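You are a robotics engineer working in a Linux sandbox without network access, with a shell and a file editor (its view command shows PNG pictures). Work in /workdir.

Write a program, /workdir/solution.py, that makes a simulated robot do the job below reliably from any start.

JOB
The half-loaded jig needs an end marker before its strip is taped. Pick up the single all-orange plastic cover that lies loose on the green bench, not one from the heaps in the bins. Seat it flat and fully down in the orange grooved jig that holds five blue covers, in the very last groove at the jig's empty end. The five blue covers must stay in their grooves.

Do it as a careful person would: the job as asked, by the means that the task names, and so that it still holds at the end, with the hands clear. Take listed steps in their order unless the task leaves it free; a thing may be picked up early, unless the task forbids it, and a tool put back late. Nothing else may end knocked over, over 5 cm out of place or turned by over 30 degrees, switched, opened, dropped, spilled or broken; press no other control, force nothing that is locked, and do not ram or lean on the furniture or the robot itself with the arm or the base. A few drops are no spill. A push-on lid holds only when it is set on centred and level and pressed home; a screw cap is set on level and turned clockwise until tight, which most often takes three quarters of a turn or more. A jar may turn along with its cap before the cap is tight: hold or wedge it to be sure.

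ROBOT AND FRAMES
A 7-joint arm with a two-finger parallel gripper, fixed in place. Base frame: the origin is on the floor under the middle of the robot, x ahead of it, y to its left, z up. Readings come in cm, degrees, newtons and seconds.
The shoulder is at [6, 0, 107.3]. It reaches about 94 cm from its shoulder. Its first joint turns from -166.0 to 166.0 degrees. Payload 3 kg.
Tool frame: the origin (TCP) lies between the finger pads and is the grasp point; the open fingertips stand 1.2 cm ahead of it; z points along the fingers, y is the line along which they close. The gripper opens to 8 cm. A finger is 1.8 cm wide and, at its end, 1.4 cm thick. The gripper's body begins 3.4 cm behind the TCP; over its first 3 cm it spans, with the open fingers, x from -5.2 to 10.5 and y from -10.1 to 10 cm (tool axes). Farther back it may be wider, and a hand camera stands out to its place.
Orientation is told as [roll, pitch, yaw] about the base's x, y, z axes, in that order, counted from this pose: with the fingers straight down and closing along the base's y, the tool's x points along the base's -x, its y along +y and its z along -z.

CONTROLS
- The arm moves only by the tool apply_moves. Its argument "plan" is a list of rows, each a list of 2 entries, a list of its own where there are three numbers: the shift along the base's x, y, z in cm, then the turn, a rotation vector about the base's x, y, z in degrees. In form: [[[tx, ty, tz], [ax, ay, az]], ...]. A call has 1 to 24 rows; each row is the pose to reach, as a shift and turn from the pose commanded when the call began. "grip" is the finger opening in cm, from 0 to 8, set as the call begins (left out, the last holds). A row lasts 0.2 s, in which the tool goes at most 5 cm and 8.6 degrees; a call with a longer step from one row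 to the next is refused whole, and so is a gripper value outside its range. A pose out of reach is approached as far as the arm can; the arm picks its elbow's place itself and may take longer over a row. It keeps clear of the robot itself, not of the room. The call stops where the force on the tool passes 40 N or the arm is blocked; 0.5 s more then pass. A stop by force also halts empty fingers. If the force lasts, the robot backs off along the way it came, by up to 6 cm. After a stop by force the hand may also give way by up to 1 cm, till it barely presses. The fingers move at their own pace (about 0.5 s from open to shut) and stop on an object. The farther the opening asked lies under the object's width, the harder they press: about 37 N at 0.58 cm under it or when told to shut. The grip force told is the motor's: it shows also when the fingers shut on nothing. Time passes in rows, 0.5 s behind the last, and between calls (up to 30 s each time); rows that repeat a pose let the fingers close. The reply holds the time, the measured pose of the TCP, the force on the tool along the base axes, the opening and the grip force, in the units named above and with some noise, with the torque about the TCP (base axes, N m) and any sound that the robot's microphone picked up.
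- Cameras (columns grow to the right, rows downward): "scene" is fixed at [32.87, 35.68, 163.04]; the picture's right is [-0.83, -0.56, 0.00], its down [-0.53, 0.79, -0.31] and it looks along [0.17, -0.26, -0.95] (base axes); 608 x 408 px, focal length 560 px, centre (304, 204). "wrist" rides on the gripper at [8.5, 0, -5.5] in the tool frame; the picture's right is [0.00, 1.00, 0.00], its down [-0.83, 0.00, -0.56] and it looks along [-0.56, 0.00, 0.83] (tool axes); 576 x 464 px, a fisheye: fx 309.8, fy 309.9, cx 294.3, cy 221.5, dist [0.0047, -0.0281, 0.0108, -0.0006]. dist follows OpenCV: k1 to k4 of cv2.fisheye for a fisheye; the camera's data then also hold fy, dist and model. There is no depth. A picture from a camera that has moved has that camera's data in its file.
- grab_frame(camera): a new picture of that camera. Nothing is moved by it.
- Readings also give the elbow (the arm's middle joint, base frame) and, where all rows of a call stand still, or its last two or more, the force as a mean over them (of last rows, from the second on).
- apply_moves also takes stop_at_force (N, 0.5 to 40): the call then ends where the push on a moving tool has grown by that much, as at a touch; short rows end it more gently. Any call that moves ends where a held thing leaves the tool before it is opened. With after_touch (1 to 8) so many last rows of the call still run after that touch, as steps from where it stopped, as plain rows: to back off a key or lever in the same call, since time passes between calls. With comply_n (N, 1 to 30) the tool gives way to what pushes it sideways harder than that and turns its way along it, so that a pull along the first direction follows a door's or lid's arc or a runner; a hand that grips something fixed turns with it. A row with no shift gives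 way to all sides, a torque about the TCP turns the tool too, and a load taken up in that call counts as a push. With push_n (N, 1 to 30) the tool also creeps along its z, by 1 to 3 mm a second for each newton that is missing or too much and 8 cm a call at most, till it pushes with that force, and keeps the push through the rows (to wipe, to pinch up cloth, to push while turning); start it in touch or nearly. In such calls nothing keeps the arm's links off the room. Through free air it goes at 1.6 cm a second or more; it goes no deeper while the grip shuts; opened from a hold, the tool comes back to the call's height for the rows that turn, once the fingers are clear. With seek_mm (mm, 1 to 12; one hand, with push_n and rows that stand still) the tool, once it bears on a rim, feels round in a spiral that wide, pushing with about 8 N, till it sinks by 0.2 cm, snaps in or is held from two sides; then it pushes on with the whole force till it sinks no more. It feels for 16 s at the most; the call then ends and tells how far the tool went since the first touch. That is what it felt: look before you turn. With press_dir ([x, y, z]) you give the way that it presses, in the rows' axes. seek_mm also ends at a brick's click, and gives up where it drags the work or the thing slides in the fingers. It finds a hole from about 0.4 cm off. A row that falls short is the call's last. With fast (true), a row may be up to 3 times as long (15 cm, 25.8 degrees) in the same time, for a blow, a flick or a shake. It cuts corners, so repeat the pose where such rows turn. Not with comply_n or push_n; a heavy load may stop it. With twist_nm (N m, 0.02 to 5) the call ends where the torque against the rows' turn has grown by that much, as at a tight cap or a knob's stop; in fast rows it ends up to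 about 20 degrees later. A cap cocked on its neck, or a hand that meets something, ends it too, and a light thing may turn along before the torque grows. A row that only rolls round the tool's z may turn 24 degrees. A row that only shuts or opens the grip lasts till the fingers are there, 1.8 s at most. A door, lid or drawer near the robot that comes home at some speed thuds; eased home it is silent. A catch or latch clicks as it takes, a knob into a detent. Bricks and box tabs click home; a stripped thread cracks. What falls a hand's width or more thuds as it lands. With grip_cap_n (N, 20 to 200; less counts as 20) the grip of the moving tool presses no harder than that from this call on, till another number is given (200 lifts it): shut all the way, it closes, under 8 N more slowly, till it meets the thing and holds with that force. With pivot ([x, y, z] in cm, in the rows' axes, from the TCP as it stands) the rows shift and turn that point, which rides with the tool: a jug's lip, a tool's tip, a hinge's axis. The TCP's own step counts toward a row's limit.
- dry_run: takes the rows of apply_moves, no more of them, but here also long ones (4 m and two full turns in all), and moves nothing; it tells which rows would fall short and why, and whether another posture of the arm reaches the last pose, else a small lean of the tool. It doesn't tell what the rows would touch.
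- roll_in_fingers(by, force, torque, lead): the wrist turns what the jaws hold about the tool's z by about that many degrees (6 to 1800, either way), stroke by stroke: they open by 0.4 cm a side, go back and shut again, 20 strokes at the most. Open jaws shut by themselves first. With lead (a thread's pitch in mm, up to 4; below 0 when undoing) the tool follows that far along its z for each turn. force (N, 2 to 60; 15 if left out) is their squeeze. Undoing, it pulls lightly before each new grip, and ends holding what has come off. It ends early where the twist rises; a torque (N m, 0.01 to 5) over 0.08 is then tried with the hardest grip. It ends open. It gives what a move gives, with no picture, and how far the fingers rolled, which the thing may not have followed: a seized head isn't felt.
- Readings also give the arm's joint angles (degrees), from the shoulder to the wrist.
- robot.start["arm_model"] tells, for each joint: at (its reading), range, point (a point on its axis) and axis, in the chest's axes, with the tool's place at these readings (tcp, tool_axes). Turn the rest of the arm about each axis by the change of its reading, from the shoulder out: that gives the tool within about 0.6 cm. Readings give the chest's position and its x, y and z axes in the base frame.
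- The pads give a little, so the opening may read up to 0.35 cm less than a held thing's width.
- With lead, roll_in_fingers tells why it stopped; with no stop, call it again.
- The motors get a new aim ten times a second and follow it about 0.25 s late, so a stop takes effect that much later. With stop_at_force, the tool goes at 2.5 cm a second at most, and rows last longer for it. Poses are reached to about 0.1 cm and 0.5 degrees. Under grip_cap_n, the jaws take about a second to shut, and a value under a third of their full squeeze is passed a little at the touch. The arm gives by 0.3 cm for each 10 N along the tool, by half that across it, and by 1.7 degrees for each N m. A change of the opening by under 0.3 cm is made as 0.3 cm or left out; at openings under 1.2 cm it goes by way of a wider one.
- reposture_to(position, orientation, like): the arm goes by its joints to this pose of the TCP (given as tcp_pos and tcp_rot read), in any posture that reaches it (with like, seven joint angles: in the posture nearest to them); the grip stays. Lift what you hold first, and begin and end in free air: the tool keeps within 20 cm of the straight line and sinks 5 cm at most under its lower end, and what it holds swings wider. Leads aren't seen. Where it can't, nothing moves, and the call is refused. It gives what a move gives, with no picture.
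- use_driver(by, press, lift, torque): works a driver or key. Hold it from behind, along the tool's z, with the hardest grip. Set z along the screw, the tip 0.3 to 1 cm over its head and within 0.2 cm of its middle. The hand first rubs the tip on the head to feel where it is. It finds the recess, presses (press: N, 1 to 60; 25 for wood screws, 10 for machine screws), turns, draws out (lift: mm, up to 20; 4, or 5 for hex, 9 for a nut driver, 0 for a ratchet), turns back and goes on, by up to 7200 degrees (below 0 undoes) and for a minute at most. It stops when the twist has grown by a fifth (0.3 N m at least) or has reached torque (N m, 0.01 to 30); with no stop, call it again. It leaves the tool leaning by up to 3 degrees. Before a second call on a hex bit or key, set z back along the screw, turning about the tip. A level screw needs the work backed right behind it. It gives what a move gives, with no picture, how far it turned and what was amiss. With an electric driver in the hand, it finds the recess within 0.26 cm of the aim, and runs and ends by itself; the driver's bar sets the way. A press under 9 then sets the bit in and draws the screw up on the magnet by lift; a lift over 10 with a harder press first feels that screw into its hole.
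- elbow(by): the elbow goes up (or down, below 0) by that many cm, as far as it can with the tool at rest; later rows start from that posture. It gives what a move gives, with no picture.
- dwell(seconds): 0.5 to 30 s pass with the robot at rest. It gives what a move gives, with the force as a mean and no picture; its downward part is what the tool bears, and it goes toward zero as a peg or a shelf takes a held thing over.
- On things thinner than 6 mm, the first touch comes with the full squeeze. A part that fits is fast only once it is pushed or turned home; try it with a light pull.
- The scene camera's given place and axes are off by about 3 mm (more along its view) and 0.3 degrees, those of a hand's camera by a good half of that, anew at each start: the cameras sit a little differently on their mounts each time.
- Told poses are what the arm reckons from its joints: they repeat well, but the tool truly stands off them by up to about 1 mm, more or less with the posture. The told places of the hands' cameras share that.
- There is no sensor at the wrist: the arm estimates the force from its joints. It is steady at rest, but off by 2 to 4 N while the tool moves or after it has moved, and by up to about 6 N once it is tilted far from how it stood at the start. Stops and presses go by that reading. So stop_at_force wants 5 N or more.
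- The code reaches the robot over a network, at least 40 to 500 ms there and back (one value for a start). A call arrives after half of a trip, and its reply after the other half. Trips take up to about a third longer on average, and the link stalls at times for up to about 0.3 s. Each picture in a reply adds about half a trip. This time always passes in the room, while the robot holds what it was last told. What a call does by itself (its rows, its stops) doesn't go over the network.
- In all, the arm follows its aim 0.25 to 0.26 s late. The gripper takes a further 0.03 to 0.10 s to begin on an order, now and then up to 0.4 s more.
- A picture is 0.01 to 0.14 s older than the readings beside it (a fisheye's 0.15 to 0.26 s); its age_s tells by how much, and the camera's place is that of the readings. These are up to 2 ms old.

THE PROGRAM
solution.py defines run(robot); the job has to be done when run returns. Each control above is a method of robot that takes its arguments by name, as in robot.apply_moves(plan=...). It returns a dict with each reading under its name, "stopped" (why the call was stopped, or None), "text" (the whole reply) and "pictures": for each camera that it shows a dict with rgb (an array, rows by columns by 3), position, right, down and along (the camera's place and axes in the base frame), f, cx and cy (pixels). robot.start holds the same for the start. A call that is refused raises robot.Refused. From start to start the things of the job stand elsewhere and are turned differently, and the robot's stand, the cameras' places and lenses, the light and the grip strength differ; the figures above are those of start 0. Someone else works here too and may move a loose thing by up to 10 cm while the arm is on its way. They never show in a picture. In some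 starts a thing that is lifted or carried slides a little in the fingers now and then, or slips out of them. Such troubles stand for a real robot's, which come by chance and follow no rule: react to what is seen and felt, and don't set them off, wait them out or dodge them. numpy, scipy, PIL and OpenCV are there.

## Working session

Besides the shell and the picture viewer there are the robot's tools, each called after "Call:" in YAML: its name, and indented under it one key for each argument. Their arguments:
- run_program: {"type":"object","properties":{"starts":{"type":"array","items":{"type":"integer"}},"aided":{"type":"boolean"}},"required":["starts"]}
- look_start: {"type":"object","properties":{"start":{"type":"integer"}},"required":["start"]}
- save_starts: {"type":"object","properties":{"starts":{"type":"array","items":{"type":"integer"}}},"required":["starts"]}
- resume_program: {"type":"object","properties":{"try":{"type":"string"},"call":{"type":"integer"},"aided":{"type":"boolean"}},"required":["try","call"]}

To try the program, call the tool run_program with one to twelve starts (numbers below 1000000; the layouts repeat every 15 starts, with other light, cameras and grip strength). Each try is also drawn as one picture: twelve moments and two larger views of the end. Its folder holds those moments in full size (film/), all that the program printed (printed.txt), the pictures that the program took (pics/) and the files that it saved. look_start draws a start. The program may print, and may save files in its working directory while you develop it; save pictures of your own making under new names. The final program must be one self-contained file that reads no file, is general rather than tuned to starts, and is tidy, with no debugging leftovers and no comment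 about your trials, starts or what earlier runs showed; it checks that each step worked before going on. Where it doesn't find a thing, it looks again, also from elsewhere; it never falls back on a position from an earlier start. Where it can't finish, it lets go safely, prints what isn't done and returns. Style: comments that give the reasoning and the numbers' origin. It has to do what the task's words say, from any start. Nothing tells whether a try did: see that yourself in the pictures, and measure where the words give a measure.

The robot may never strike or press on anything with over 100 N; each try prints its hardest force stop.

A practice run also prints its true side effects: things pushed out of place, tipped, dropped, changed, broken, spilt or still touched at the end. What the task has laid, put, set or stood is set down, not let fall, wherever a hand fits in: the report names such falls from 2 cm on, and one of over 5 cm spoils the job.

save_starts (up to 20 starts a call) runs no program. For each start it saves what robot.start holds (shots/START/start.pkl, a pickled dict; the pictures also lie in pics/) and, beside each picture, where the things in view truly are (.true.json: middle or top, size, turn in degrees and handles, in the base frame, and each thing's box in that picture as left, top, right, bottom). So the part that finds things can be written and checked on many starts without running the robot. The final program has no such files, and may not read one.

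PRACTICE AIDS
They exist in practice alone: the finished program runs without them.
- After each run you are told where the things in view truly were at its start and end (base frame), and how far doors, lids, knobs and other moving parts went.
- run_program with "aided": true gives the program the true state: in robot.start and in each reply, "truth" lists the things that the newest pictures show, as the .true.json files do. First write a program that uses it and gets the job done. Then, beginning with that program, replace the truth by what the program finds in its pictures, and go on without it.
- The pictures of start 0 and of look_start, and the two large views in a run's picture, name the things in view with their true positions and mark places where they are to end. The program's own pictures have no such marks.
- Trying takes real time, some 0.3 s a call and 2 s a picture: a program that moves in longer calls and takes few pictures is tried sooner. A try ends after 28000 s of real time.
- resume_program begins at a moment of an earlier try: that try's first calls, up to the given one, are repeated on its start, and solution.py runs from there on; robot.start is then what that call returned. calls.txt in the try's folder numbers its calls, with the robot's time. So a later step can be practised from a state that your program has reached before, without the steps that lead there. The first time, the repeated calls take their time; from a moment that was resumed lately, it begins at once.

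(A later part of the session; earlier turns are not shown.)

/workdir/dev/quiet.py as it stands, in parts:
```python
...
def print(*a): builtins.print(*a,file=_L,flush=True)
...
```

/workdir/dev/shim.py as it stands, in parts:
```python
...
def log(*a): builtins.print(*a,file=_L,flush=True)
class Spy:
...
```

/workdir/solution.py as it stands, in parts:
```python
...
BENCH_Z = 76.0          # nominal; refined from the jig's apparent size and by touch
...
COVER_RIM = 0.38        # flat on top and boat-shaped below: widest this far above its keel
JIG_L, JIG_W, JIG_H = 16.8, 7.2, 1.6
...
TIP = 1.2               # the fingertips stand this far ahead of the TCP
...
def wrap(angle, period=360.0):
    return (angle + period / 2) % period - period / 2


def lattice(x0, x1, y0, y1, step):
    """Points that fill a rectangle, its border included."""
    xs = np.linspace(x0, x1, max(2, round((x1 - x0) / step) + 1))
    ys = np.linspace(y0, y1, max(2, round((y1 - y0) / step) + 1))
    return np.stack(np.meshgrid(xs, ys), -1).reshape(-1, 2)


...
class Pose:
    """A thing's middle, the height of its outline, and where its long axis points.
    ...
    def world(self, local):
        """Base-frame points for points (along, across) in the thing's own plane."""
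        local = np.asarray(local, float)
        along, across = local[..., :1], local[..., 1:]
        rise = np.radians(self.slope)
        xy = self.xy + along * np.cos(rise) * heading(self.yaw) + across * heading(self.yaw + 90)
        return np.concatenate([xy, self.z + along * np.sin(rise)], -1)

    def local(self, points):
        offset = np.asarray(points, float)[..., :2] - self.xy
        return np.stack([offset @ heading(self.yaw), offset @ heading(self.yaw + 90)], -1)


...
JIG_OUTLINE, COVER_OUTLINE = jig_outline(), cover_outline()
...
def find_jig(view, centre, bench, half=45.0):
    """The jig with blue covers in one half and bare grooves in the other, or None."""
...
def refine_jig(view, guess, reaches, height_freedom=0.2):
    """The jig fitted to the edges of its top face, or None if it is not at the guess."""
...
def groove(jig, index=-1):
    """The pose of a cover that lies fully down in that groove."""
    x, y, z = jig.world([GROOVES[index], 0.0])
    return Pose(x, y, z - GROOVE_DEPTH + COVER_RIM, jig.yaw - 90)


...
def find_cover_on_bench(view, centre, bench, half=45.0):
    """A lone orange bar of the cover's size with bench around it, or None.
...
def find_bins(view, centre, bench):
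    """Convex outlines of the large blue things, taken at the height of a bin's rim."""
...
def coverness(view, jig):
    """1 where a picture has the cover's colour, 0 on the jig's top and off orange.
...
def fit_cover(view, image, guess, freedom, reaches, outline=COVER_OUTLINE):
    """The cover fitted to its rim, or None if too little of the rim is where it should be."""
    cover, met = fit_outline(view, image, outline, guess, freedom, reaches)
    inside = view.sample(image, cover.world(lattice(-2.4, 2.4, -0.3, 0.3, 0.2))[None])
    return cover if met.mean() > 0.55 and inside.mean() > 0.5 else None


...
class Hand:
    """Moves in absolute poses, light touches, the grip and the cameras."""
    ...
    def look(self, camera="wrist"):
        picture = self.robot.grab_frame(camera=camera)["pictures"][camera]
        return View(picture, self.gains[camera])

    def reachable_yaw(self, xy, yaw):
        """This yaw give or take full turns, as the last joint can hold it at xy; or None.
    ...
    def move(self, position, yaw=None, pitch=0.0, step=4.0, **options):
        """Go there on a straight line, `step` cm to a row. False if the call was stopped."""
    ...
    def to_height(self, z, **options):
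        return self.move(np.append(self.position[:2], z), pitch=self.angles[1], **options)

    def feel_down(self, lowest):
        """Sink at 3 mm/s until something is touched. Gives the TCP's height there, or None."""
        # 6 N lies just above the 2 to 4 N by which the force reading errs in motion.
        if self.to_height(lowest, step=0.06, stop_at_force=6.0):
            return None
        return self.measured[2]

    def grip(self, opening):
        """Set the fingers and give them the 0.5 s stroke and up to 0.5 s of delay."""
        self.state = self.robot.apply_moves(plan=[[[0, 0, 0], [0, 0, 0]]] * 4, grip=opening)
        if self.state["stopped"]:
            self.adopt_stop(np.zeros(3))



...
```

```bash
cd /workdir; cat > src/40_job.py <<'EOF'
# ---------------------------------------------------------------- the job

CARRY_H = 5.2
HOVER_H = 12.0
SEARCH_H = 26.0
OPEN = 2.8
HELD_OUTLINE = COVER_OUTLINE[(COVER_OUTLINE[:, 0] < -1.0) | (COVER_OUTLINE[:, 2] > 0.75)]


class Unfinished(Exception):
    """The job cannot go on."""


class Job:
    def __init__(self, robot):
        self.hand = Hand(robot)
        self.bench = BENCH_Z
        self.jig = self.cover = None
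        self.bins = []

    def survey(self):
        hand = self.hand
        self.cover = None
        scene = hand.look("scene")
        centre = scene.position + scene.axes[2] * (self.bench - scene.position[2]) / scene.axes[2][2]
        self.bins = self.bins or find_bins(scene, centre, self.bench)
        for offset in [None, (0, 0), (-8, 18), (-8, -18)]:
            if offset is not None:
                hand.to_height(max(hand.position[2], self.bench + HOVER_H))
                middle = self.jig.xy if self.jig else centre[:2]
                hand.move(np.append(middle + offset, self.bench + SEARCH_H))
                scene = hand.look("scene")
            jig = None
            for camera in ("scene", "wrist"):
                view = scene if camera == "scene" else hand.look()
                jig = jig or find_jig(view, centre, self.bench)
                self.cover = self.cover or find_cover_on_bench(view, centre, self.bench)
                self.jig = jig or self.jig
                if self.jig and self.cover:
                    return
        raise Unfinished("not found")

    def bin_room(self, xy, yaw):
        body = Pose(*xy, 0, yaw).world(np.vstack([lattice(-5.2, 5.2, -10, 10, 1.0), lattice(-10.5, -5.2, -4, 4, 1.0)]))
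        return min([-cv2.pointPolygonTest(hull, (float(x), float(y)), True) for hull in self.bins for x, y, _ in body], default=99)

    def choose_yaw(self, xy, axis):
        options = [self.hand.reachable_yaw(xy, axis + turn) for turn in (0, 180)]
        return max((yaw for yaw in options if yaw is not None),
                   key=lambda yaw: min(self.bin_room(xy, yaw), 3) - abs(yaw - self.hand.yaw) / 400)

    def sight_cover(self, reaches):
        view = self.hand.look()
        guess = Pose(*self.cover.xy, self.bench + COVER_RIM, self.cover.yaw)
        cover = fit_cover(view, coverness(view, None), guess, (1, 1, 0.05, 8, 1e-3), reaches)
        if cover is None:
            guess = find_cover_on_bench(view, guess.xy, self.bench, 16.0)
            cover = guess and fit_cover(view, coverness(view, None), guess, (1, 1, 0.05, 8, 1e-3), reaches)
        log('   cover', cover)
        self.cover = cover
        return cover

    def pick(self):
        hand = self.hand
        for _ in range(4):
            hand.to_height(max(hand.position[2], self.bench + HOVER_H))
            yaw = self.choose_yaw(self.cover.xy, self.cover.yaw)
            log('   room', self.bin_room(self.cover.xy, yaw))
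            hand.move(np.append(self.cover.xy, self.bench + HOVER_H), yaw, grip=OPEN)
            for height in (TIP + 3.0, TIP + 0.7, None):
                if not self.sight_cover((1.0, 0.5, 0.3)):
                    return False
                off = Pose(*hand.position, hand.yaw).local(self.cover.xy)
                turn = wrap(self.cover.yaw - hand.yaw, 180)
                if np.linalg.norm(off) > 1.5 or abs(turn) > 20:
                    break
                if height is None:
                    hand.move(np.append(self.cover.xy, hand.position[2]), hand.yaw + turn)
                    touch = hand.feel_down(self.bench + TIP - 0.6)
                    if touch is None or touch > self.bench + TIP + 0.35:
                        break
                    self.bench = touch - TIP
                    if not self.sight_cover((0.5, 0.3)):
                        return False
                    if np.linalg.norm(Pose(*hand.position, hand.yaw).local(self.cover.xy)) > 1.0:
                        break
                    hand.grip(0)
                    if not self.holds():
                        hand.grip(OPEN)
                        break
                    return hand.to_height(self.bench + CARRY_H, step=1.0) and self.holds()
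                if not hand.move(np.append(self.cover.xy, self.bench + height), hand.yaw + turn, stop_at_force=10):
                    break
        return False

    def holds(self):
        return 0.9 < self.hand.opening < 1.5

    def place(self):
        hand = self.hand
        stage = groove(self.jig, -3)
        yaw = self.choose_yaw(stage.xy, stage.yaw)
        log('   room', self.bin_room(groove(self.jig).xy, yaw), self.bin_room(groove(self.jig).xy, yaw + 180))
        if not hand.move(np.append(stage.xy, self.bench + CARRY_H), yaw, step=1.5) or not self.holds():
            return False
        view = hand.look()
        jig = refine_jig(view, self.jig, (1.0, 0.6, 0.3, 0.2))
        log('   jig', jig)
        if jig is None:
            raise Unfinished("jig lost")
        self.jig = jig
        lift = jig.z - self.bench - JIG_H
        guess = Pose(*hand.measured + [0, 0, COVER_RIM - TIP + lift], hand.yaw)
        held = fit_cover(view, coverness(view, jig), guess, (1, 0.5, 0.03, 0.1, 8), (0.9, 0.5, 0.3, 0.2), HELD_OUTLINE)
        log('   held', held)
        if held is None:
            raise Unfinished("held lost")
        offset = Pose(*hand.position, hand.yaw).local(held.xy)
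        log('   offset', offset)
        goal = groove(jig)
        goal.yaw = hand.yaw + wrap(goal.yaw - hand.yaw, 180)
        xy = goal.world(-offset)[:2]
        if not (hand.move(np.append(xy, self.bench + CARRY_H), goal.yaw, step=1.0)
                and hand.to_height(self.bench + JIG_H + TIP + 0.7, step=1.0) and self.holds()):
            return False
        hand.look()
        touch = hand.feel_down(self.bench + JIG_H + TIP - 0.4)
        if touch is None:
            raise Unfinished("no touch")
        hand.grip(2.2)
        hand.to_height(self.bench + CARRY_H - 0.6, step=1.0)
        hand.look()
        hand.grip(0)
        hand.move(np.append(goal.xy - 0 * offset, self.bench + JIG_H + TIP + 0.9), step=1.0)
        top = hand.feel_down(self.bench + JIG_H + TIP - 0.3)
        log('   PRESS', touch - self.bench - TIP, top - touch)
        hand.to_height(self.bench + CARRY_H, step=1.0)
        hand.move(np.append(stage.xy, self.bench + CARRY_H), grip=8.0)
        hand.grip(8)
        view = hand.look()
        jig = refine_jig(view, self.jig, (0.6, 0.3, 0.2))
        seated = jig and fit_cover(view, coverness(view, jig), groove(jig), (1, 1, 0.03, 5, 1e-3), (0.6, 0.3, 0.2))
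        log('   FINAL', jig, seated and groove(jig).local(seated.xy))
        return True

    def do(self):
        for _ in range(4):
            self.survey()
            log('survey', self.jig, self.cover, len(self.bins))
            if self.pick() and self.place():
                self.hand.to_height(self.bench + 18)
                self.hand.look()
                self.hand.look("scene")
                return
            log('RETRY')
            self.hand.look()
            self.hand.to_height(self.bench + HOVER_H)


def run(robot):
    job = Job(robot)
    try:
        job.do()
    except (Unfinished, robot.Refused) as why:
        print("Not done:", why)
EOF
cat > dev/mk.sh <<'EOF'
#!/bin/bash
# dev build: src + shim (+ optional extra)
cd /workdir
{ cat src/*.py; cat dev/shim.py; echo "_run=run"; echo "def run(robot): _run(Spy(robot))"; for f in "$@"; do cat $f; done; } > solution.py
python -m py_compile solution.py && echo ok
EOF
chmod +x dev/mk.sh; dev/mk.sh
```

```text
ok
```

Call:
run_program:
  starts: [0,1,5,6,8,9,10,11,12,13,14,17]
  aided: true

```text
start 0: the program ran to its end; ended at 45 s after 32 calls; force stops 0; side effects: none; picture: runs/009_start0/film.png
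truly, at the start (base frame, cm): filmless cover middle [64.4, 15.5, 76.2], turned 19.0 degrees; tenth groove of jig 2 top [47.5, 34.7, 77.3], turned 10.0 degrees; plastic cover middle [50.0, 21.6, 77.6], turned 10.0 degrees; plastic cover middle [49.8, 23.1, 77.6], turned 10.0 degrees; plastic cover middle [49.5, 24.5, 77.6], turned 10.0 degrees; plastic cover middle [49.0, 25.9, 77.6], turned 10.0 degrees; plastic cover middle [49.1, 27.5, 77.6], turned 10.0 degrees; grooved jig number 2 middle [48.7, 28.1, 76.8], turned 10.0 degrees; plastic cover middle [61.7, 38.1, 82.2], turned 142.0 degrees; plastic cover middle [64.0, 38.4, 84.2], turned -37.0 degrees; plastic cover middle [62.1, 39.0, 82.6], turned 92.0 degrees; plastic cover middle [64.5, 37.1, 81.9], turned -141.0 degrees; plastic cover middle [63.9, 39.3, 83.2], turned -111.0 degrees; plastic cover middle [66.1, 37.6, 82.9], turned -173.0 degrees; plastic cover middle [63.8, 40.0, 83.7], turned -140.0 degrees; plastic cover middle [65.8, 38.6, 82.5], turned 156.0 degrees
truly, at the end (base frame, cm): filmless cover middle [47.5, 34.7, 77.6], turned 10.0 degrees; tenth groove of jig 2 top [47.5, 34.7, 77.3], turned 10.0 degrees; plastic cover middle [49.1, 27.5, 77.6], turned 10.0 degrees; plastic cover middle [49.0, 25.9, 77.6], turned 10.0 degrees; grooved jig number 2 middle [48.7, 28.1, 76.8], turned 10.0 degrees; plastic cover middle [49.5, 24.5, 77.6], turned 10.0 degrees; plastic cover middle [49.8, 23.1, 77.6], turned 10.0 degrees; plastic cover middle [61.7, 38.1, 82.2], turned 142.0 degrees; plastic cover middle [58.3, 43.0, 81.9], turned 139.0 degrees; plastic cover middle [62.1, 39.0, 82.6], turned 92.0 degrees; plastic cover middle [50.0, 21.6, 77.6], turned 10.0 degrees; plastic cover middle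 [64.0, 38.4, 84.2], turned -37.0 degrees; plastic cover middle [63.8, 40.0, 83.7], turned -140.0 degrees; plastic cover middle [63.9, 39.3, 83.2], turned -111.0 degrees; plastic cover middle [58.6, 46.0, 82.4], turned -14.0 degrees; plastic cover middle [63.3, 41.1, 82.4], turned 103.0 degrees

start 1: the program ran to its end; ended at 95 s after 68 calls; force stops 1, the hardest at 40 N; side effects: none; picture: runs/009_start1/film.png
truly, at the start (base frame, cm): filmless cover middle [41.1, 65.8, 76.2], turned 140.0 degrees; tenth groove of jig 2 top [19.1, 68.1, 77.3], turned 55.0 degrees; plastic cover middle [26.3, 63.0, 77.6], turned 55.0 degrees; plastic cover middle [27.7, 62.3, 77.6], turned 55.0 degrees; plastic cover middle [25.3, 64.1, 77.6], turned 55.0 degrees; plastic cover middle [28.9, 61.5, 77.6], turned 55.0 degrees; plastic cover middle [30.1, 60.7, 77.6], turned 55.0 degrees; grooved jig number 2 middle [24.6, 64.3, 76.8], turned 55.0 degrees; plastic cover middle [26.7, 80.6, 82.2], turned -173.0 degrees; plastic cover middle [20.8, 81.6, 81.9], turned -176.0 degrees; plastic cover middle [26.3, 81.5, 82.6], turned 137.0 degrees; plastic cover middle [28.1, 82.4, 84.2], turned 8.0 degrees; plastic cover middle [27.4, 82.9, 83.2], turned -66.0 degrees; plastic cover middle [26.8, 83.4, 83.7], turned -95.0 degrees; plastic cover middle [29.3, 81.9, 81.9], turned -96.0 degrees; plastic cover middle [18.9, 84.0, 82.4], turned 31.0 degrees
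truly, at the end (base frame, cm): filmless cover middle [19.1, 67.9, 77.7], turned 56.0 degrees; tenth groove of jig 2 top [19.1, 68.1, 77.3], turned 55.0 degrees; plastic cover middle [25.3, 64.1, 77.6], turned 55.0 degrees; plastic cover middle [26.3, 63.0, 77.6], turned 55.0 degrees; grooved jig number 2 middle [24.6, 64.4, 76.8], turned 55.0 degrees; plastic cover middle [27.7, 62.3, 77.6], turned 55.0 degrees; plastic cover middle [28.9, 61.5, 77.6], turned 55.0 degrees; plastic cover middle [26.7, 80.6, 82.2], turned -173.0 degrees; plastic cover middle [20.8, 81.6, 81.9], turned -176.0 degrees; plastic cover middle [26.3, 81.5, 82.6], turned 137.0 degrees; plastic cover middle [30.1, 60.7, 77.6], turned 55.0 degrees; plastic cover middle [28.1, 82.4, 84.2], turned 8.0 degrees; plastic cover middle [27.4, 82.9, 83.2], turned -66.0 degrees; plastic cover middle [26.8, 83.4, 83.7], turned -95.0 degrees; plastic cover middle [29.3, 81.9, 81.9], turned -96.0 degrees; plastic cover middle [18.9, 84.0, 82.4], turned 31.0 degrees

start 5: the program ran to its end; ended at 80 s after 55 calls; force stops 0; side effects: reject cover is still touched; picture: runs/009_start5/film.png
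truly, at the start (base frame, cm): filmless cover middle [40.0, 65.6, 76.2], turned 5.0 degrees; tenth groove of jig 2 top [19.1, 68.1, 77.3], turned 55.0 degrees; batch ticket pad middle [-12.0, 66.0, 76.4], turned -3.0 degrees; batch ticket pad middle [-11.0, 78.0, 76.4], turned 4.0 degrees
truly, at the end (base frame, cm): filmless cover middle [21.8, 65.9, 80.6], turned 56.0 degrees; tenth groove of jig 2 top [19.1, 68.1, 77.3], turned 55.0 degrees; plastic cover middle [25.3, 64.1, 77.6], turned 55.0 degrees; grooved jig number 2 middle [24.6, 64.3, 76.8], turned 55.0 degrees; plastic cover middle [26.3, 63.0, 77.6], turned 55.0 degrees; plastic cover middle [27.7, 62.3, 77.6], turned 55.0 degrees; plastic cover middle [28.9, 61.5, 77.6], turned 55.0 degrees; plastic cover middle [30.1, 60.7, 77.6], turned 55.0 degrees; plastic cover middle [26.7, 80.6, 82.2], turned -173.0 degrees; plastic cover middle [20.8, 81.6, 81.9], turned -176.0 degrees; plastic cover middle [26.3, 81.5, 82.6], turned 137.0 degrees; plastic cover middle [29.3, 81.9, 81.9], turned -96.0 degrees; plastic cover middle [28.1, 82.4, 84.2], turned 8.0 degrees; plastic cover middle [27.4, 82.9, 83.2], turned -66.0 degrees; plastic cover middle [18.9, 84.0, 82.4], turned 31.0 degrees; plastic cover middle [25.7, 83.8, 82.4], turned 148.0 degrees
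Not done: held lost

start 6: the program ran to its end; ended at 40 s after 30 calls; force stops 0; side effects: reject cover is still touched; picture: runs/009_start6/film.png
truly, at the start (base frame, cm): filmless cover middle [41.0, 63.2, 76.2], turned 170.0 degrees; tenth groove of jig 2 top [14.1, 68.1, 77.3], turned 55.0 degrees
truly, at the end (base frame, cm): filmless cover middle [13.2, 42.7, 101.5], turned -124.0 degrees; tenth groove of jig 2 top [14.1, 68.1, 77.3], turned 55.0 degrees; plastic cover middle [25.1, 60.7, 77.6], turned 55.0 degrees; plastic cover middle [23.9, 61.5, 77.6], turned 55.0 degrees; plastic cover middle [22.7, 62.3, 77.6], turned 55.0 degrees; plastic cover middle [21.3, 63.0, 77.6], turned 55.0 degrees; plastic cover middle [20.3, 64.1, 77.6], turned 55.0 degrees; grooved jig number 2 middle [19.6, 64.3, 76.8], turned 55.0 degrees; plastic cover middle [21.7, 80.6, 82.2], turned -173.0 degrees; plastic cover middle [15.8, 81.6, 81.9], turned -176.0 degrees; plastic cover middle [21.3, 81.5, 82.6], turned 137.0 degrees; plastic cover middle [23.1, 82.4, 84.2], turned 8.0 degrees
Not done: not found

start 8: the program ran to its end; ended at 46 s after 32 calls; force stops 0; side effects: none; picture: runs/009_start8/film.png
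truly, at the start (base frame, cm): filmless cover middle [33.2, 61.2, 76.2], turned -148.0 degrees; tenth groove of jig 2 top [14.1, 63.1, 77.3], turned 55.0 degrees; plastic cover middle [25.1, 55.7, 77.6], turned 55.0 degrees; plastic cover middle [23.9, 56.5, 77.6], turned 55.0 degrees; plastic cover middle [22.7, 57.3, 77.6], turned 55.0 degrees; plastic cover middle [21.3, 58.0, 77.6], turned 55.0 degrees; plastic cover middle [20.3, 59.1, 77.6], turned 55.0 degrees; grooved jig number 2 middle [19.6, 59.3, 76.8], turned 55.0 degrees; plastic cover middle [63.4, 60.6, 77.6], turned -13.0 degrees; plastic cover middle [68.6, 51.3, 76.2], turned -14.0 degrees; plastic cover middle [63.8, 62.1, 77.6], turned -13.0 degrees; plastic cover middle [68.9, 52.8, 76.2], turned -15.0 degrees; plastic cover middle [69.2, 54.2, 76.2], turned -15.0 degrees; plastic cover middle [64.4, 63.5, 77.6], turned -13.0 degrees; plastic cover middle [69.6, 55.7, 76.2], turned -15.0 degrees; plastic cover middle [64.6, 64.9, 77.6], turned -13.0 degrees
truly, at the end (base frame, cm): filmless cover middle [13.9, 63.0, 77.6], turned -125.0 degrees; tenth groove of jig 2 top [14.1, 63.1, 77.3], turned 55.0 degrees; plastic cover middle [20.3, 59.1, 77.6], turned 55.0 degrees; plastic cover middle [21.3, 58.0, 77.6], turned 55.0 degrees; grooved jig number 2 middle [19.6, 59.4, 76.8], turned 55.0 degrees; plastic cover middle [22.7, 57.3, 77.6], turned 55.0 degrees; plastic cover middle [23.9, 56.5, 77.6], turned 55.0 degrees; plastic cover middle [25.1, 55.7, 77.6], turned 55.0 degrees; plastic cover middle [21.3, 76.5, 82.6], turned 137.0 degrees; plastic cover middle [23.1, 77.4, 84.2], turned 8.0 degrees; plastic cover middle [22.4, 77.9, 83.2], turned -66.0 degrees; plastic cover middle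 [21.8, 78.4, 83.7], turned -95.0 degrees; plastic cover middle [13.9, 79.0, 82.4], turned 31.0 degrees; plastic cover middle [20.7, 78.8, 82.4], turned 148.0 degrees; plastic cover middle [23.3, 79.2, 83.1], turned -68.0 degrees; plastic cover middle [25.2, 78.3, 82.9], turned -128.0 degrees

start 9: the program ran to its end; ended at 53 s after 32 calls; force stops 0; side effects: none; picture: runs/009_start9/film.png
truly, at the start (base frame, cm): filmless cover middle [33.2, 57.5, 76.2], turned 100.0 degrees; tenth groove of jig 2 top [9.1, 58.1, 77.3], turned 55.0 degrees; plastic cover middle [15.3, 54.1, 77.6], turned 55.0 degrees; plastic cover middle [16.3, 53.0, 77.6], turned 55.0 degrees; grooved jig number 2 middle [14.6, 54.3, 76.8], turned 55.0 degrees; plastic cover middle [17.7, 52.3, 77.6], turned 55.0 degrees; plastic cover middle [18.9, 51.5, 77.6], turned 55.0 degrees; plastic cover middle [10.8, 71.6, 81.9], turned -176.0 degrees; plastic cover middle [20.1, 50.7, 77.6], turned 55.0 degrees; plastic cover middle [16.7, 70.6, 82.2], turned -173.0 degrees; plastic cover middle [16.3, 71.5, 82.6], turned 137.0 degrees; plastic cover middle [18.1, 72.4, 84.2], turned 8.0 degrees; plastic cover middle [8.9, 74.0, 82.4], turned 31.0 degrees; plastic cover middle [16.8, 73.4, 83.7], turned -95.0 degrees; plastic cover middle [17.4, 72.9, 83.2], turned -66.0 degrees; plastic cover middle [15.7, 73.8, 82.4], turned 148.0 degrees
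truly, at the end (base frame, cm): filmless cover middle [9.0, 58.0, 77.6], turned 56.0 degrees; tenth groove of jig 2 top [9.1, 58.1, 77.3], turned 55.0 degrees; plastic cover middle [15.3, 54.1, 77.6], turned 55.0 degrees; plastic cover middle [16.3, 53.0, 77.6], turned 55.0 degrees; grooved jig number 2 middle [14.6, 54.4, 76.8], turned 55.0 degrees; plastic cover middle [17.7, 52.3, 77.6], turned 55.0 degrees; plastic cover middle [18.9, 51.5, 77.6], turned 55.0 degrees; plastic cover middle [16.7, 70.6, 82.2], turned -173.0 degrees; plastic cover middle [10.8, 71.6, 81.9], turned -176.0 degrees; plastic cover middle [20.1, 50.7, 77.6], turned 55.0 degrees; plastic cover middle [16.3, 71.5, 82.6], turned 137.0 degrees; plastic cover middle [18.1, 72.4, 84.2], turned 8.0 degrees; plastic cover middle [17.4, 72.9, 83.2], turned -66.0 degrees; plastic cover middle [16.8, 73.4, 83.7], turned -95.0 degrees; plastic cover middle [19.3, 71.9, 81.9], turned -96.0 degrees; plastic cover middle [8.9, 74.0, 82.4], turned 31.0 degrees

start 10: the program ran to its end; ended at 58 s after 44 calls; force stops 0; side effects: none; picture: runs/009_start10/film.png
truly, at the start (base frame, cm): filmless cover middle [36.8, 62.3, 76.2], turned -179.0 degrees; tenth groove of jig 2 top [14.1, 63.1, 77.3], turned 55.0 degrees; plastic cover middle [25.1, 55.7, 77.6], turned 55.0 degrees; plastic cover middle [23.9, 56.5, 77.6], turned 55.0 degrees; plastic cover middle [22.7, 57.3, 77.6], turned 55.0 degrees; plastic cover middle [21.3, 58.0, 77.6], turned 55.0 degrees; plastic cover middle [20.3, 59.1, 77.6], turned 55.0 degrees; grooved jig number 2 middle [19.6, 59.3, 76.8], turned 55.0 degrees; plastic cover middle [23.1, 77.4, 84.2], turned 8.0 degrees; plastic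 cover middle [21.7, 75.6, 82.2], turned -173.0 degrees; plastic cover middle [24.3, 76.9, 81.9], turned -96.0 degrees; plastic cover middle [21.3, 76.5, 82.6], turned 137.0 degrees; plastic cover middle [25.2, 78.3, 82.9], turned -128.0 degrees; plastic cover middle [22.4, 77.9, 83.2], turned -66.0 degrees; plastic cover middle [21.8, 78.4, 83.7], turned -95.0 degrees; plastic cover middle [24.3, 78.8, 82.5], turned -159.0 degrees
truly, at the end (base frame, cm): filmless cover middle [14.2, 62.8, 77.7], turned -125.0 degrees; tenth groove of jig 2 top [14.1, 63.1, 77.3], turned 55.0 degrees; plastic cover middle [20.3, 59.1, 77.6], turned 55.0 degrees; plastic cover middle [21.3, 58.0, 77.6], turned 55.0 degrees; grooved jig number 2 middle [19.6, 59.4, 76.8], turned 55.0 degrees; plastic cover middle [22.7, 57.3, 77.6], turned 55.0 degrees; plastic cover middle [23.9, 56.5, 77.6], turned 55.0 degrees; plastic cover middle [21.7, 75.6, 82.2], turned -173.0 degrees; plastic cover middle [15.8, 76.6, 81.9], turned -176.0 degrees; plastic cover middle [25.1, 55.7, 77.6], turned 55.0 degrees; plastic cover middle [21.3, 76.5, 82.6], turned 137.0 degrees; plastic cover middle [23.1, 77.4, 84.2], turned 8.0 degrees; plastic cover middle [22.4, 77.9, 83.2], turned -66.0 degrees; plastic cover middle [21.8, 78.4, 83.7], turned -95.0 degrees; plastic cover middle [13.9, 79.0, 82.4], turned 31.0 degrees; plastic cover middle [24.3, 76.9, 81.9], turned -96.0 degrees

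start 11: the program ran to its end; ended at 47 s after 32 calls; force stops 0; side effects: none; picture: runs/009_start11/film.png
truly, at the start (base frame, cm): filmless cover middle [31.4, 58.5, 76.2], turned 159.0 degrees; tenth groove of jig 2 top [9.1, 63.1, 77.3], turned 55.0 degrees; plastic cover middle [15.3, 59.1, 77.6], turned 55.0 degrees; plastic cover middle [16.3, 58.0, 77.6], turned 55.0 degrees; grooved jig number 2 middle [14.6, 59.3, 76.8], turned 55.0 degrees; plastic cover middle [17.7, 57.3, 77.6], turned 55.0 degrees; plastic cover middle [18.9, 56.5, 77.6], turned 55.0 degrees; plastic cover middle [20.1, 55.7, 77.6], turned 55.0 degrees; batch ticket pad middle [-22.0, 61.0, 76.4], turned -3.0 degrees; plastic cover middle [10.8, 76.6, 81.9], turned -176.0 degrees; plastic cover middle [8.9, 79.0, 82.4], turned 31.0 degrees; plastic cover middle [16.7, 75.6, 82.2], turned -173.0 degrees; batch ticket pad middle [-21.0, 73.0, 76.4], turned 4.0 degrees; plastic cover middle [16.3, 76.5, 82.6], turned 137.0 degrees; plastic cover middle [8.4, 80.3, 81.9], turned 124.0 degrees; plastic cover middle [18.1, 77.4, 84.2], turned 8.0 degrees
truly, at the end (base frame, cm): filmless cover middle [9.1, 63.1, 77.6], turned -125.0 degrees; tenth groove of jig 2 top [9.1, 63.1, 77.3], turned 55.0 degrees; plastic cover middle [15.3, 59.1, 77.6], turned 55.0 degrees; plastic cover middle [16.3, 58.0, 77.6], turned 55.0 degrees; grooved jig number 2 middle [14.5, 59.4, 76.8], turned 55.0 degrees; plastic cover middle [17.7, 57.3, 77.6], turned 55.0 degrees; plastic cover middle [18.9, 56.5, 77.6], turned 55.0 degrees; plastic cover middle [20.1, 55.7, 77.6], turned 55.0 degrees; plastic cover middle [16.7, 75.6, 82.2], turned -173.0 degrees; plastic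 cover middle [10.8, 76.6, 81.9], turned -176.0 degrees; plastic cover middle [16.3, 76.5, 82.6], turned 137.0 degrees; plastic cover middle [18.1, 77.4, 84.2], turned 8.0 degrees; plastic cover middle [17.4, 77.9, 83.2], turned -66.0 degrees; plastic cover middle [16.8, 78.4, 83.7], turned -95.0 degrees; plastic cover middle [19.3, 76.9, 81.9], turned -96.0 degrees; plastic cover middle [8.9, 79.0, 82.4], turned 31.0 degrees

start 12: the program ran to its end; ended at 69 s after 49 calls; force stops 0; side effects: none; picture: runs/009_start12/film.png
truly, at the start (base frame, cm): filmless cover middle [34.4, 58.8, 76.2], turned -61.0 degrees; tenth groove of jig 2 top [14.1, 63.1, 77.3], turned 55.0 degrees; plastic cover middle [25.1, 55.7, 77.6], turned 55.0 degrees; plastic cover middle [23.9, 56.5, 77.6], turned 55.0 degrees; plastic cover middle [22.7, 57.3, 77.6], turned 55.0 degrees; plastic cover middle [21.3, 58.0, 77.6], turned 55.0 degrees; plastic cover middle [20.3, 59.1, 77.6], turned 55.0 degrees; grooved jig number 2 middle [19.6, 59.3, 76.8], turned 55.0 degrees
truly, at the end (base frame, cm): filmless cover middle [14.0, 63.1, 77.8], turned -125.0 degrees; tenth groove of jig 2 top [14.1, 63.1, 77.3], turned 55.0 degrees; plastic cover middle [20.3, 59.1, 77.6], turned 55.0 degrees; plastic cover middle [21.3, 58.0, 77.6], turned 55.0 degrees; grooved jig number 2 middle [19.5, 59.4, 76.8], turned 55.0 degrees; plastic cover middle [22.7, 57.3, 77.6], turned 55.0 degrees; plastic cover middle [23.9, 56.5, 77.6], turned 55.0 degrees; plastic cover middle [21.7, 75.6, 82.2], turned -173.0 degrees; plastic cover middle [15.8, 76.6, 81.9], turned -176.0 degrees; plastic cover middle [25.1, 55.7, 77.6], turned 55.0 degrees; plastic cover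 middle [21.3, 76.5, 82.6], turned 137.0 degrees; plastic cover middle [23.1, 77.4, 84.2], turned 8.0 degrees; plastic cover middle [22.4, 77.9, 83.2], turned -66.0 degrees; plastic cover middle [21.8, 78.4, 83.7], turned -95.0 degrees; plastic cover middle [13.9, 79.0, 82.4], turned 31.0 degrees; plastic cover middle [24.3, 76.9, 81.9], turned -96.0 degrees

start 13: the program ran to its end; ended at 48 s after 32 calls; force stops 0; side effects: none; picture: runs/009_start13/film.png
truly, at the start (base frame, cm): filmless cover middle [28.9, 63.0, 76.2], turned 105.0 degrees; tenth groove of jig 2 top [9.1, 68.1, 77.3], turned 55.0 degrees; plastic cover middle [16.3, 63.0, 77.6], turned 55.0 degrees; plastic cover middle [17.7, 62.3, 77.6], turned 55.0 degrees; plastic cover middle [18.9, 61.5, 77.6], turned 55.0 degrees; plastic cover middle [20.1, 60.7, 77.6], turned 55.0 degrees; plastic cover middle [15.3, 64.1, 77.6], turned 55.0 degrees; grooved jig number 2 middle [14.6, 64.3, 76.8], turned 55.0 degrees; plastic cover middle [16.7, 80.6, 82.2], turned -173.0 degrees; plastic cover middle [16.3, 81.5, 82.6], turned 137.0 degrees; plastic cover middle [18.1, 82.4, 84.2], turned 8.0 degrees; plastic cover middle [17.4, 82.9, 83.2], turned -66.0 degrees; plastic cover middle [16.8, 83.4, 83.7], turned -95.0 degrees; plastic cover middle [19.3, 81.9, 81.9], turned -96.0 degrees; plastic cover middle [8.9, 84.0, 82.4], turned 31.0 degrees; plastic cover middle [15.7, 83.8, 82.4], turned 148.0 degrees
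truly, at the end (base frame, cm): filmless cover middle [9.0, 68.1, 77.6], turned 56.0 degrees; tenth groove of jig 2 top [9.1, 68.1, 77.3], turned 55.0 degrees; plastic cover middle [15.3, 64.1, 77.6], turned 55.0 degrees; plastic cover middle [16.3, 63.0, 77.6], turned 55.0 degrees; grooved jig number 2 middle [14.5, 64.4, 76.8], turned 55.0 degrees; plastic cover middle [17.7, 62.3, 77.6], turned 55.0 degrees; plastic cover middle [18.9, 61.5, 77.6], turned 55.0 degrees; plastic cover middle [16.7, 80.6, 82.2], turned -173.0 degrees; plastic cover middle [16.3, 81.5, 82.6], turned 137.0 degrees; plastic cover middle [20.1, 60.7, 77.6], turned 55.0 degrees; plastic cover middle [18.1, 82.4, 84.2], turned 8.0 degrees; plastic cover middle [17.4, 82.9, 83.2], turned -66.0 degrees; plastic cover middle [16.8, 83.4, 83.7], turned -95.0 degrees; plastic cover middle [8.9, 84.0, 82.4], turned 31.0 degrees; plastic cover middle [19.3, 81.9, 81.9], turned -96.0 degrees; plastic cover middle [15.7, 83.8, 82.4], turned 148.0 degrees

start 14: the program ran to its end; ended at 58 s after 33 calls; force stops 0; side effects: none; picture: runs/009_start14/film.png
truly, at the start (base frame, cm): filmless cover middle [38.5, 58.0, 76.2], turned 33.0 degrees; tenth groove of jig 2 top [19.1, 63.1, 77.3], turned 55.0 degrees; plastic cover middle [26.3, 58.0, 77.6], turned 55.0 degrees; plastic cover middle [27.7, 57.3, 77.6], turned 55.0 degrees; plastic cover middle [28.9, 56.5, 77.6], turned 55.0 degrees; plastic cover middle [30.1, 55.7, 77.6], turned 55.0 degrees; plastic cover middle [25.3, 59.1, 77.6], turned 55.0 degrees; grooved jig number 2 middle [24.6, 59.3, 76.8], turned 55.0 degrees; plastic cover middle [26.7, 75.6, 82.2], turned -173.0 degrees; plastic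 cover middle [26.3, 76.5, 82.6], turned 137.0 degrees; plastic cover middle [28.1, 77.4, 84.2], turned 8.0 degrees; plastic cover middle [20.8, 76.6, 81.9], turned -176.0 degrees; plastic cover middle [27.4, 77.9, 83.2], turned -66.0 degrees; plastic cover middle [26.8, 78.4, 83.7], turned -95.0 degrees; plastic cover middle [29.3, 76.9, 81.9], turned -96.0 degrees; plastic cover middle [25.7, 78.8, 82.4], turned 148.0 degrees
truly, at the end (base frame, cm): filmless cover middle [18.9, 63.0, 77.6], turned 55.0 degrees; tenth groove of jig 2 top [19.0, 63.2, 77.3], turned 55.0 degrees; plastic cover middle [25.2, 59.1, 77.6], turned 55.0 degrees; plastic cover middle [26.3, 58.0, 77.6], turned 55.0 degrees; grooved jig number 2 middle [24.5, 59.4, 76.8], turned 55.0 degrees; plastic cover middle [27.6, 57.4, 77.6], turned 55.0 degrees; plastic cover middle [28.8, 56.5, 77.6], turned 55.0 degrees; plastic cover middle [26.7, 75.6, 82.2], turned -173.0 degrees; plastic cover middle [30.1, 55.7, 77.6], turned 55.0 degrees; plastic cover middle [26.3, 76.5, 82.6], turned 137.0 degrees; plastic cover middle [28.1, 77.4, 84.2], turned 8.0 degrees; plastic cover middle [27.4, 77.9, 83.2], turned -66.0 degrees; plastic cover middle [26.8, 78.4, 83.7], turned -95.0 degrees; plastic cover middle [29.3, 76.9, 81.9], turned -96.0 degrees; plastic cover middle [25.7, 78.8, 82.4], turned 148.0 degrees; plastic cover middle [28.3, 79.2, 83.1], turned -68.0 degrees

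start 17: the program ran to its end; ended at 61 s after 44 calls; force stops 0; side effects: none; picture: runs/009_start17/film.png
truly, at the start (base frame, cm): filmless cover middle [39.7, 57.2, 76.2], turned -79.0 degrees; tenth groove of jig 2 top [14.1, 58.1, 77.3], turned 55.0 degrees; plastic cover middle [25.1, 50.7, 77.6], turned 55.0 degrees; plastic cover middle [23.9, 51.5, 77.6], turned 55.0 degrees; plastic cover middle [22.7, 52.3, 77.6], turned 55.0 degrees; plastic cover middle [21.3, 53.0, 77.6], turned 55.0 degrees; plastic cover middle [20.3, 54.1, 77.6], turned 55.0 degrees; grooved jig number 2 middle [19.6, 54.3, 76.8], turned 55.0 degrees; plastic cover middle [23.1, 72.4, 84.2], turned 8.0 degrees; plastic cover middle [21.7, 70.6, 82.2], turned -173.0 degrees; plastic cover middle [24.3, 71.9, 81.9], turned -96.0 degrees; plastic cover middle [25.2, 73.3, 82.9], turned -128.0 degrees; plastic cover middle [21.3, 71.5, 82.6], turned 137.0 degrees; plastic cover middle [22.4, 72.9, 83.2], turned -66.0 degrees; plastic cover middle [21.8, 73.4, 83.7], turned -95.0 degrees; plastic cover middle [24.3, 73.8, 82.5], turned -159.0 degrees
truly, at the end (base frame, cm): filmless cover middle [14.1, 57.8, 77.7], turned -125.0 degrees; tenth groove of jig 2 top [14.1, 58.1, 77.3], turned 55.0 degrees; plastic cover middle [20.3, 54.1, 77.6], turned 55.0 degrees; plastic cover middle [21.3, 53.0, 77.6], turned 55.0 degrees; grooved jig number 2 middle [19.6, 54.4, 76.8], turned 55.0 degrees; plastic cover middle [22.7, 52.3, 77.6], turned 55.0 degrees; plastic cover middle [23.9, 51.5, 77.6], turned 55.0 degrees; plastic cover middle [21.7, 70.6, 82.2], turned -173.0 degrees; plastic cover middle [21.3, 71.5, 82.6], turned 137.0 degrees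; plastic cover middle [25.1, 50.7, 77.6], turned 55.0 degrees; plastic cover middle [15.8, 71.6, 81.9], turned -176.0 degrees; plastic cover middle [23.1, 72.4, 84.2], turned 8.0 degrees; plastic cover middle [22.4, 72.9, 83.2], turned -66.0 degrees; plastic cover middle [21.8, 73.4, 83.7], turned -95.0 degrees; plastic cover middle [24.3, 71.9, 81.9], turned -96.0 degrees; plastic cover middle [13.9, 74.0, 82.4], turned 31.0 degrees
```

```bash
cd /workdir; cat > dev/show.sh <<'EOF'
#!/bin/bash
sed -E -e 's/np.float64//g' -e 's/([0-9]+\.[0-9]{2})[0-9]+(e-[0-9]+)?/\1/g' -e 's/ \{\}//; s/ +\[\]$//' -e "s/'stop_at_force'/saf/; s/stopped in row/row/; s/the force on the tool changed by as much/touch/" "$@"
EOF
chmod +x dev/show.sh; dev/show.sh runs/009_start1/log.txt
```

```text
  [1] look scene T [41.1, 65.8, 76.2] y140 t0 z[76.0, 76.5] rel(10.7,-19.3)
survey Pose(x=(24.44), y=(64.46), z=(77.56), yaw=(145.57), slope=(1.06)) Pose(x=(40.98), y=(65.90), z=76.38, yaw=(140.60), slope=0.0) 0
  [2] t=1 [18.59, 51.18, 98.87] [0.0, 0.0, 0.0] F [0.0, 0.0, 0.0] w 7.99 0.0
   room 99
  [3] t=6 [40.97, 65.87, 87.99] [0.0, 0.3, 140.8] F [0.7, -0.2, -0.3] w 2.81 0.0 {'grip': 2.8}
  [4] look wrist T [41.1, 65.8, 76.2] y140 t0 z[76.0, 76.5] rel(10.7,-19.3)
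   cover Pose(x=(40.95), y=(65.67), z=(76.36), yaw=(140.74), slope=(-2.36))
  [5] t=10 [40.96, 65.69, 80.23] [0.0, 0.3, 140.7] F [1.6, -0.2, 0.2] w 2.81 0.1 {saf: 10}
  [6] look wrist T [41.1, 65.8, 76.2] y140 t0 z[76.0, 76.5] rel(10.7,-19.3)
   cover Pose(x=(40.97), y=(65.61), z=(76.35), yaw=(140.65), slope=(-5.04))
  [7] t=12 [40.92, 65.65, 77.88] [0.0, 0.3, 140.7] F [1.8, 0.5, 0.6] w 2.81 0.0 {saf: 10}
  [8] look wrist T [41.1, 65.8, 76.2] y140 t0 z[76.0, 76.5] rel(10.7,-19.3)
   cover Pose(x=(41.01), y=(65.55), z=(76.36), yaw=(140.83), slope=(-5.78))
  [9] t=13 [41.01, 65.53, 77.91] [0.0, 0.3, 140.7] F [1.8, 0.5, 0.3] w 2.81 0.0
  [10] t=17 [41.02, 65.54, 77.23] [0.0, 0.3, 140.7] F [0.9, 0.6, 0.5] w 2.83 0.6 {saf: 6.0} row 18: touch
  [11] look wrist T [41.1, 65.8, 76.2] y140 t0 z[76.0, 76.5] rel(10.7,-19.3)
   cover Pose(x=(41.04), y=(65.55), z=(76.40), yaw=(140.75), slope=(-6.37))
  [12] t=19 [41.04, 65.54, 77.27] [0.0, 0.2, 140.7] F [1.7, 1.1, 1.1] w 0.41 45.5 {'grip': 0}
  [13] t=20 [41.0, 65.5, 77.23] [0.0, 0.1, 140.7] F [1.1, 0.7, 0.7] w 2.5 0.0 {'grip': 2.8} row 1: the force on the tool passed its limit at
  [14] t=21 [40.99, 65.53, 87.97] [0.0, 0.1, 140.6] F [0.3, 0.1, -0.5] w 2.5 0.1
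   room 99
  [15] t=22 [41.06, 65.58, 88.0] [0.0, 0.1, 140.7] F [0.6, -0.1, -0.4] w 2.81 0.1 {'grip': 2.8}
  [16] look wrist T [40.8, 65.4, 76.2] y142 t0 z[76.0, 76.5] rel(10.2,-19.3)
   cover Pose(x=(40.76), y=(65.24), z=(76.40), yaw=(142.57), slope=(-1.76))
  [17] t=26 [40.81, 65.3, 80.22] [0.1, 0.1, 142.7] F [1.4, 0.1, -0.2] w 2.81 0.0 {saf: 10}
  [18] look wrist T [40.8, 65.4, 76.2] y142 t0 z[76.0, 76.5] rel(10.2,-19.3)
   cover Pose(x=(40.75), y=(65.18), z=(76.38), yaw=(142.52), slope=(-4.89))
  [19] t=28 [40.78, 65.19, 77.9] [0.1, 0.1, 142.7] F [1.9, 0.9, -0.1] w 2.81 0.0 {saf: 10}
  [20] look wrist T [40.8, 65.4, 76.2] y142 t0 z[76.0, 76.5] rel(10.2,-19.3)
   cover Pose(x=(40.79), y=(65.15), z=(76.40), yaw=(142.78), slope=(-5.09))
  [21] t=29 [40.78, 65.19, 77.92] [0.1, 0.1, 142.7] F [1.8, 1.0, -0.1] w 2.81 0.1
  [22] t=33 [40.83, 65.24, 77.22] [0.1, 0.1, 142.7] F [0.9, -0.2, 0.5] w 2.81 0.0 {saf: 6.0} row 17: touch
  [23] look wrist T [40.8, 65.4, 76.2] y142 t0 z[76.0, 76.5] rel(10.2,-19.3)
   cover Pose(x=(40.78), y=(65.16), z=(76.39), yaw=(142.80), slope=(-6.20))
  [24] t=35 [40.83, 65.25, 77.23] [0.1, 0.1, 142.7] F [0.6, 0.2, -0.1] w 0.41 45.0 {'grip': 0}
  [25] t=36 [40.8, 65.16, 77.23] [0.1, 0.1, 142.7] F [1.0, -0.2, 0.8] w 2.81 0.0 {'grip': 2.8}
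  [26] t=38 [40.79, 65.17, 88.02] [0.0, 0.1, 142.7] F [1.0, -0.2, 0.4] w 2.81 0.1
   room 99
  [27] t=39 [40.8, 65.17, 88.02] [0.1, 0.1, 142.7] F [0.9, -0.2, 0.4] w 2.81 0.0 {'grip': 2.8}
  [28] look wrist T [40.3, 64.7, 76.2] y143 t0 z[76.0, 76.5] rel(9.4,-19.3)
   cover Pose(x=(40.21), y=(64.54), z=(76.38), yaw=(142.95), slope=(-2.30))
  [29] t=43 [40.24, 64.6, 80.18] [0.0, 0.1, 143.2] F [1.1, 0.4, -0.4] w 2.81 0.1 {saf: 10}
  [30] look wrist T [40.3, 64.7, 76.2] y143 t0 z[76.0, 76.5] rel(9.4,-19.3)
   cover Pose(x=(40.24), y=(64.45), z=(76.38), yaw=(142.69), slope=(-4.41))
  [31] t=45 [40.24, 64.5, 77.89] [0.0, 0.1, 142.7] F [0.3, -0.6, -0.4] w 2.81 0.0 {saf: 10}
  [32] look wrist T [40.3, 64.7, 76.2] y143 t0 z[76.0, 76.5] rel(9.4,-19.3)
   cover Pose(x=(40.27), y=(64.46), z=(76.39), yaw=(142.94), slope=(-5.47))
  [33] t=46 [40.25, 64.5, 77.91] [0.0, 0.1, 142.7] F [0.3, -0.6, -0.5] w 2.81 0.0
  [34] t=50 [40.29, 64.53, 77.21] [0.0, 0.1, 143.2] F [0.3, 0.2, 0.0] w 2.81 0.0 {saf: 6.0} row 18: touch
  [35] look wrist T [40.3, 64.7, 76.2] y143 t0 z[76.0, 76.5] rel(9.4,-19.3)
   cover Pose(x=(40.25), y=(64.46), z=(76.38), yaw=(142.99), slope=(-6.41))
  [36] t=52 [40.29, 64.54, 77.26] [0.0, 0.1, 143.2] F [-0.3, 0.6, 1.2] w 0.41 45.4 {'grip': 0}
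  [37] t=54 [40.3, 64.54, 77.21] [0.0, 0.1, 143.2] F [0.7, 1.2, 1.2] w 2.81 0.1 {'grip': 2.8}
  [38] t=55 [40.28, 64.47, 87.98] [0.0, 0.1, 143.1] F [1.3, -0.1, 0.4] w 2.81 0.0
   room 99
  [39] t=56 [40.28, 64.47, 87.98] [0.0, 0.1, 142.7] F [0.8, -0.1, 0.6] w 2.81 0.1 {'grip': 2.8}
  [40] look wrist T [40.6, 65.1, 76.2] y143 t180 z[76.0, 76.5] rel(9.9,-19.3)
   cover Pose(x=(40.54), y=(64.90), z=(76.35), yaw=(142.82), slope=(-3.16))
  [41] t=60 [40.55, 64.89, 80.21] [0.0, 0.1, 142.7] F [1.3, 0.1, 0.6] w 2.81 0.1 {saf: 10}
  [42] look wrist T [40.6, 65.1, 76.2] y143 t180 z[76.0, 76.5] rel(9.9,-19.3)
   cover Pose(x=(40.58), y=(64.88), z=(76.34), yaw=(142.80), slope=(-6.02))
  [43] t=62 [40.54, 64.91, 77.95] [0.0, 0.1, 142.7] F [1.9, -0.1, 0.0] w 2.81 0.0 {saf: 10}
  [44] look wrist T [40.6, 65.1, 76.2] y143 t180 z[76.0, 76.5] rel(9.9,-19.3)
   cover Pose(x=(40.62), y=(64.83), z=(76.38), yaw=(143.09), slope=(-3.80))
  [45] t=63 [40.66, 64.9, 77.86] [0.0, 0.1, 142.7] F [1.5, 0.1, -0.3] w 2.81 0.0
  [46] t=67 [40.67, 64.9, 77.22] [0.0, 0.1, 142.7] F [0.8, 0.9, 0.0] w 2.81 0.5 {saf: 6.0} row 18: touch
  [47] look wrist T [40.6, 65.1, 76.2] y143 t180 z[76.0, 76.5] rel(9.9,-19.3)
   cover Pose(x=(40.67), y=(64.81), z=(76.39), yaw=(143.21), slope=(-2.65))
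  [48] t=69 [40.67, 64.9, 77.22] [0.0, 0.1, 142.7] F [0.6, 1.2, -0.2] w 1.15 45.4 {'grip': 0}
  [49] t=70 [40.65, 64.88, 81.18] [0.0, 0.1, 142.7] F [1.9, 0.2, -0.2] w 1.15 45.1
   room 99 99
  [50] t=74 [21.4, 66.59, 81.17] [-0.2, -0.4, 56.0] F [2.2, 0.7, 0.0] w 1.15 45.1
  [51] look wrist T [21.6, 66.8, 80.5] y56 t165 z[80.1, 80.9] rel(0.4,-2.8)
   jig Pose(x=(24.42), y=(64.52), z=(77.46), yaw=(145.65), slope=(-1.61))
   held Pose(x=(21.60), y=(67.11), z=(80.18), yaw=(55.56), slope=(3.05))
   offset [0.57 0.14]
  [52] t=75 [18.7, 67.73, 81.19] [-0.2, -0.4, 56.0] F [2.0, -0.5, -0.4] w 1.15 45.0
  [53] t=76 [18.71, 67.8, 79.48] [-0.2, -0.5, 56.0] F [2.0, -0.9, 0.5] w 1.15 45.1
  [54] look wrist T [18.9, 68.0, 78.8] y56 t165 z[78.4, 79.2] rel(-0.2,0.1)
  [55] t=81 [18.72, 67.83, 78.8] [-0.2, -0.4, 56.0] F [1.2, -0.2, 0.5] w 1.15 44.6 {saf: 6.0} row 18: touch
  [56] t=82 [18.72, 67.83, 78.79] [-0.2, -0.4, 56.0] F [0.9, 0.0, -0.2] w 2.16 0.1 {'grip': 2.2}
  [57] t=84 [18.71, 67.73, 80.63] [-0.2, -0.4, 56.0] F [1.4, 0.1, -0.5] w 2.16 0.0
  [58] look wrist T [19.2, 67.9, 77.7] y56 t166 z[77.3, 78.1] rel(-0.1,-0.2)
  [59] t=85 [18.72, 67.73, 80.63] [0.3, -0.2, 56.0] F [1.5, 0.0, -1.2] w 0.0 34.9 {'grip': 0}
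  [60] t=86 [18.94, 68.37, 79.73] [0.1, 0.3, 56.0] F [1.3, -0.7, 0.4] w 0.0 35.3
  [61] t=90 [18.96, 68.38, 79.24] [0.1, 0.3, 56.0] F [0.1, -0.4, 2.2] w 0.0 34.5 {saf: 6.0} row 15: touch
   PRESS 1.58 0.43
  [62] t=91 [18.94, 68.33, 81.15] [0.1, 0.3, 56.0] F [0.4, 1.1, -1.6] w 0.0 35.3
  [63] t=92 [21.41, 66.52, 81.18] [0.3, -0.3, 56.1] F [2.3, 0.6, -1.3] w 7.97 0.0 {'grip': 8.0}
  [64] t=93 [21.4, 66.57, 81.21] [0.2, -0.2, 56.1] F [2.6, 0.3, -1.5] w 7.97 0.1 {'grip': 8}
  [65] look wrist T [19.1, 67.9, 77.7] y56 t166 z[77.3, 78.1] rel(-0.2,-0.1)
   FINAL Pose(x=(24.41), y=(64.50), z=(77.48), yaw=(145.59), slope=(-2.12)) [-0.20 -0.22]
  [66] t=95 [21.42, 66.65, 94.01] [0.2, -0.3, 56.1] F [0.9, 1.0, 0.2] w 7.97 0.1
  [67] look wrist T [19.1, 67.9, 77.7] y56 t166 z[77.3, 78.1] rel(-0.2,-0.1)
  [68] look scene T [19.1, 67.9, 77.7] y56 t166 z[77.3, 78.1] rel(-0.2,-0.1)
```

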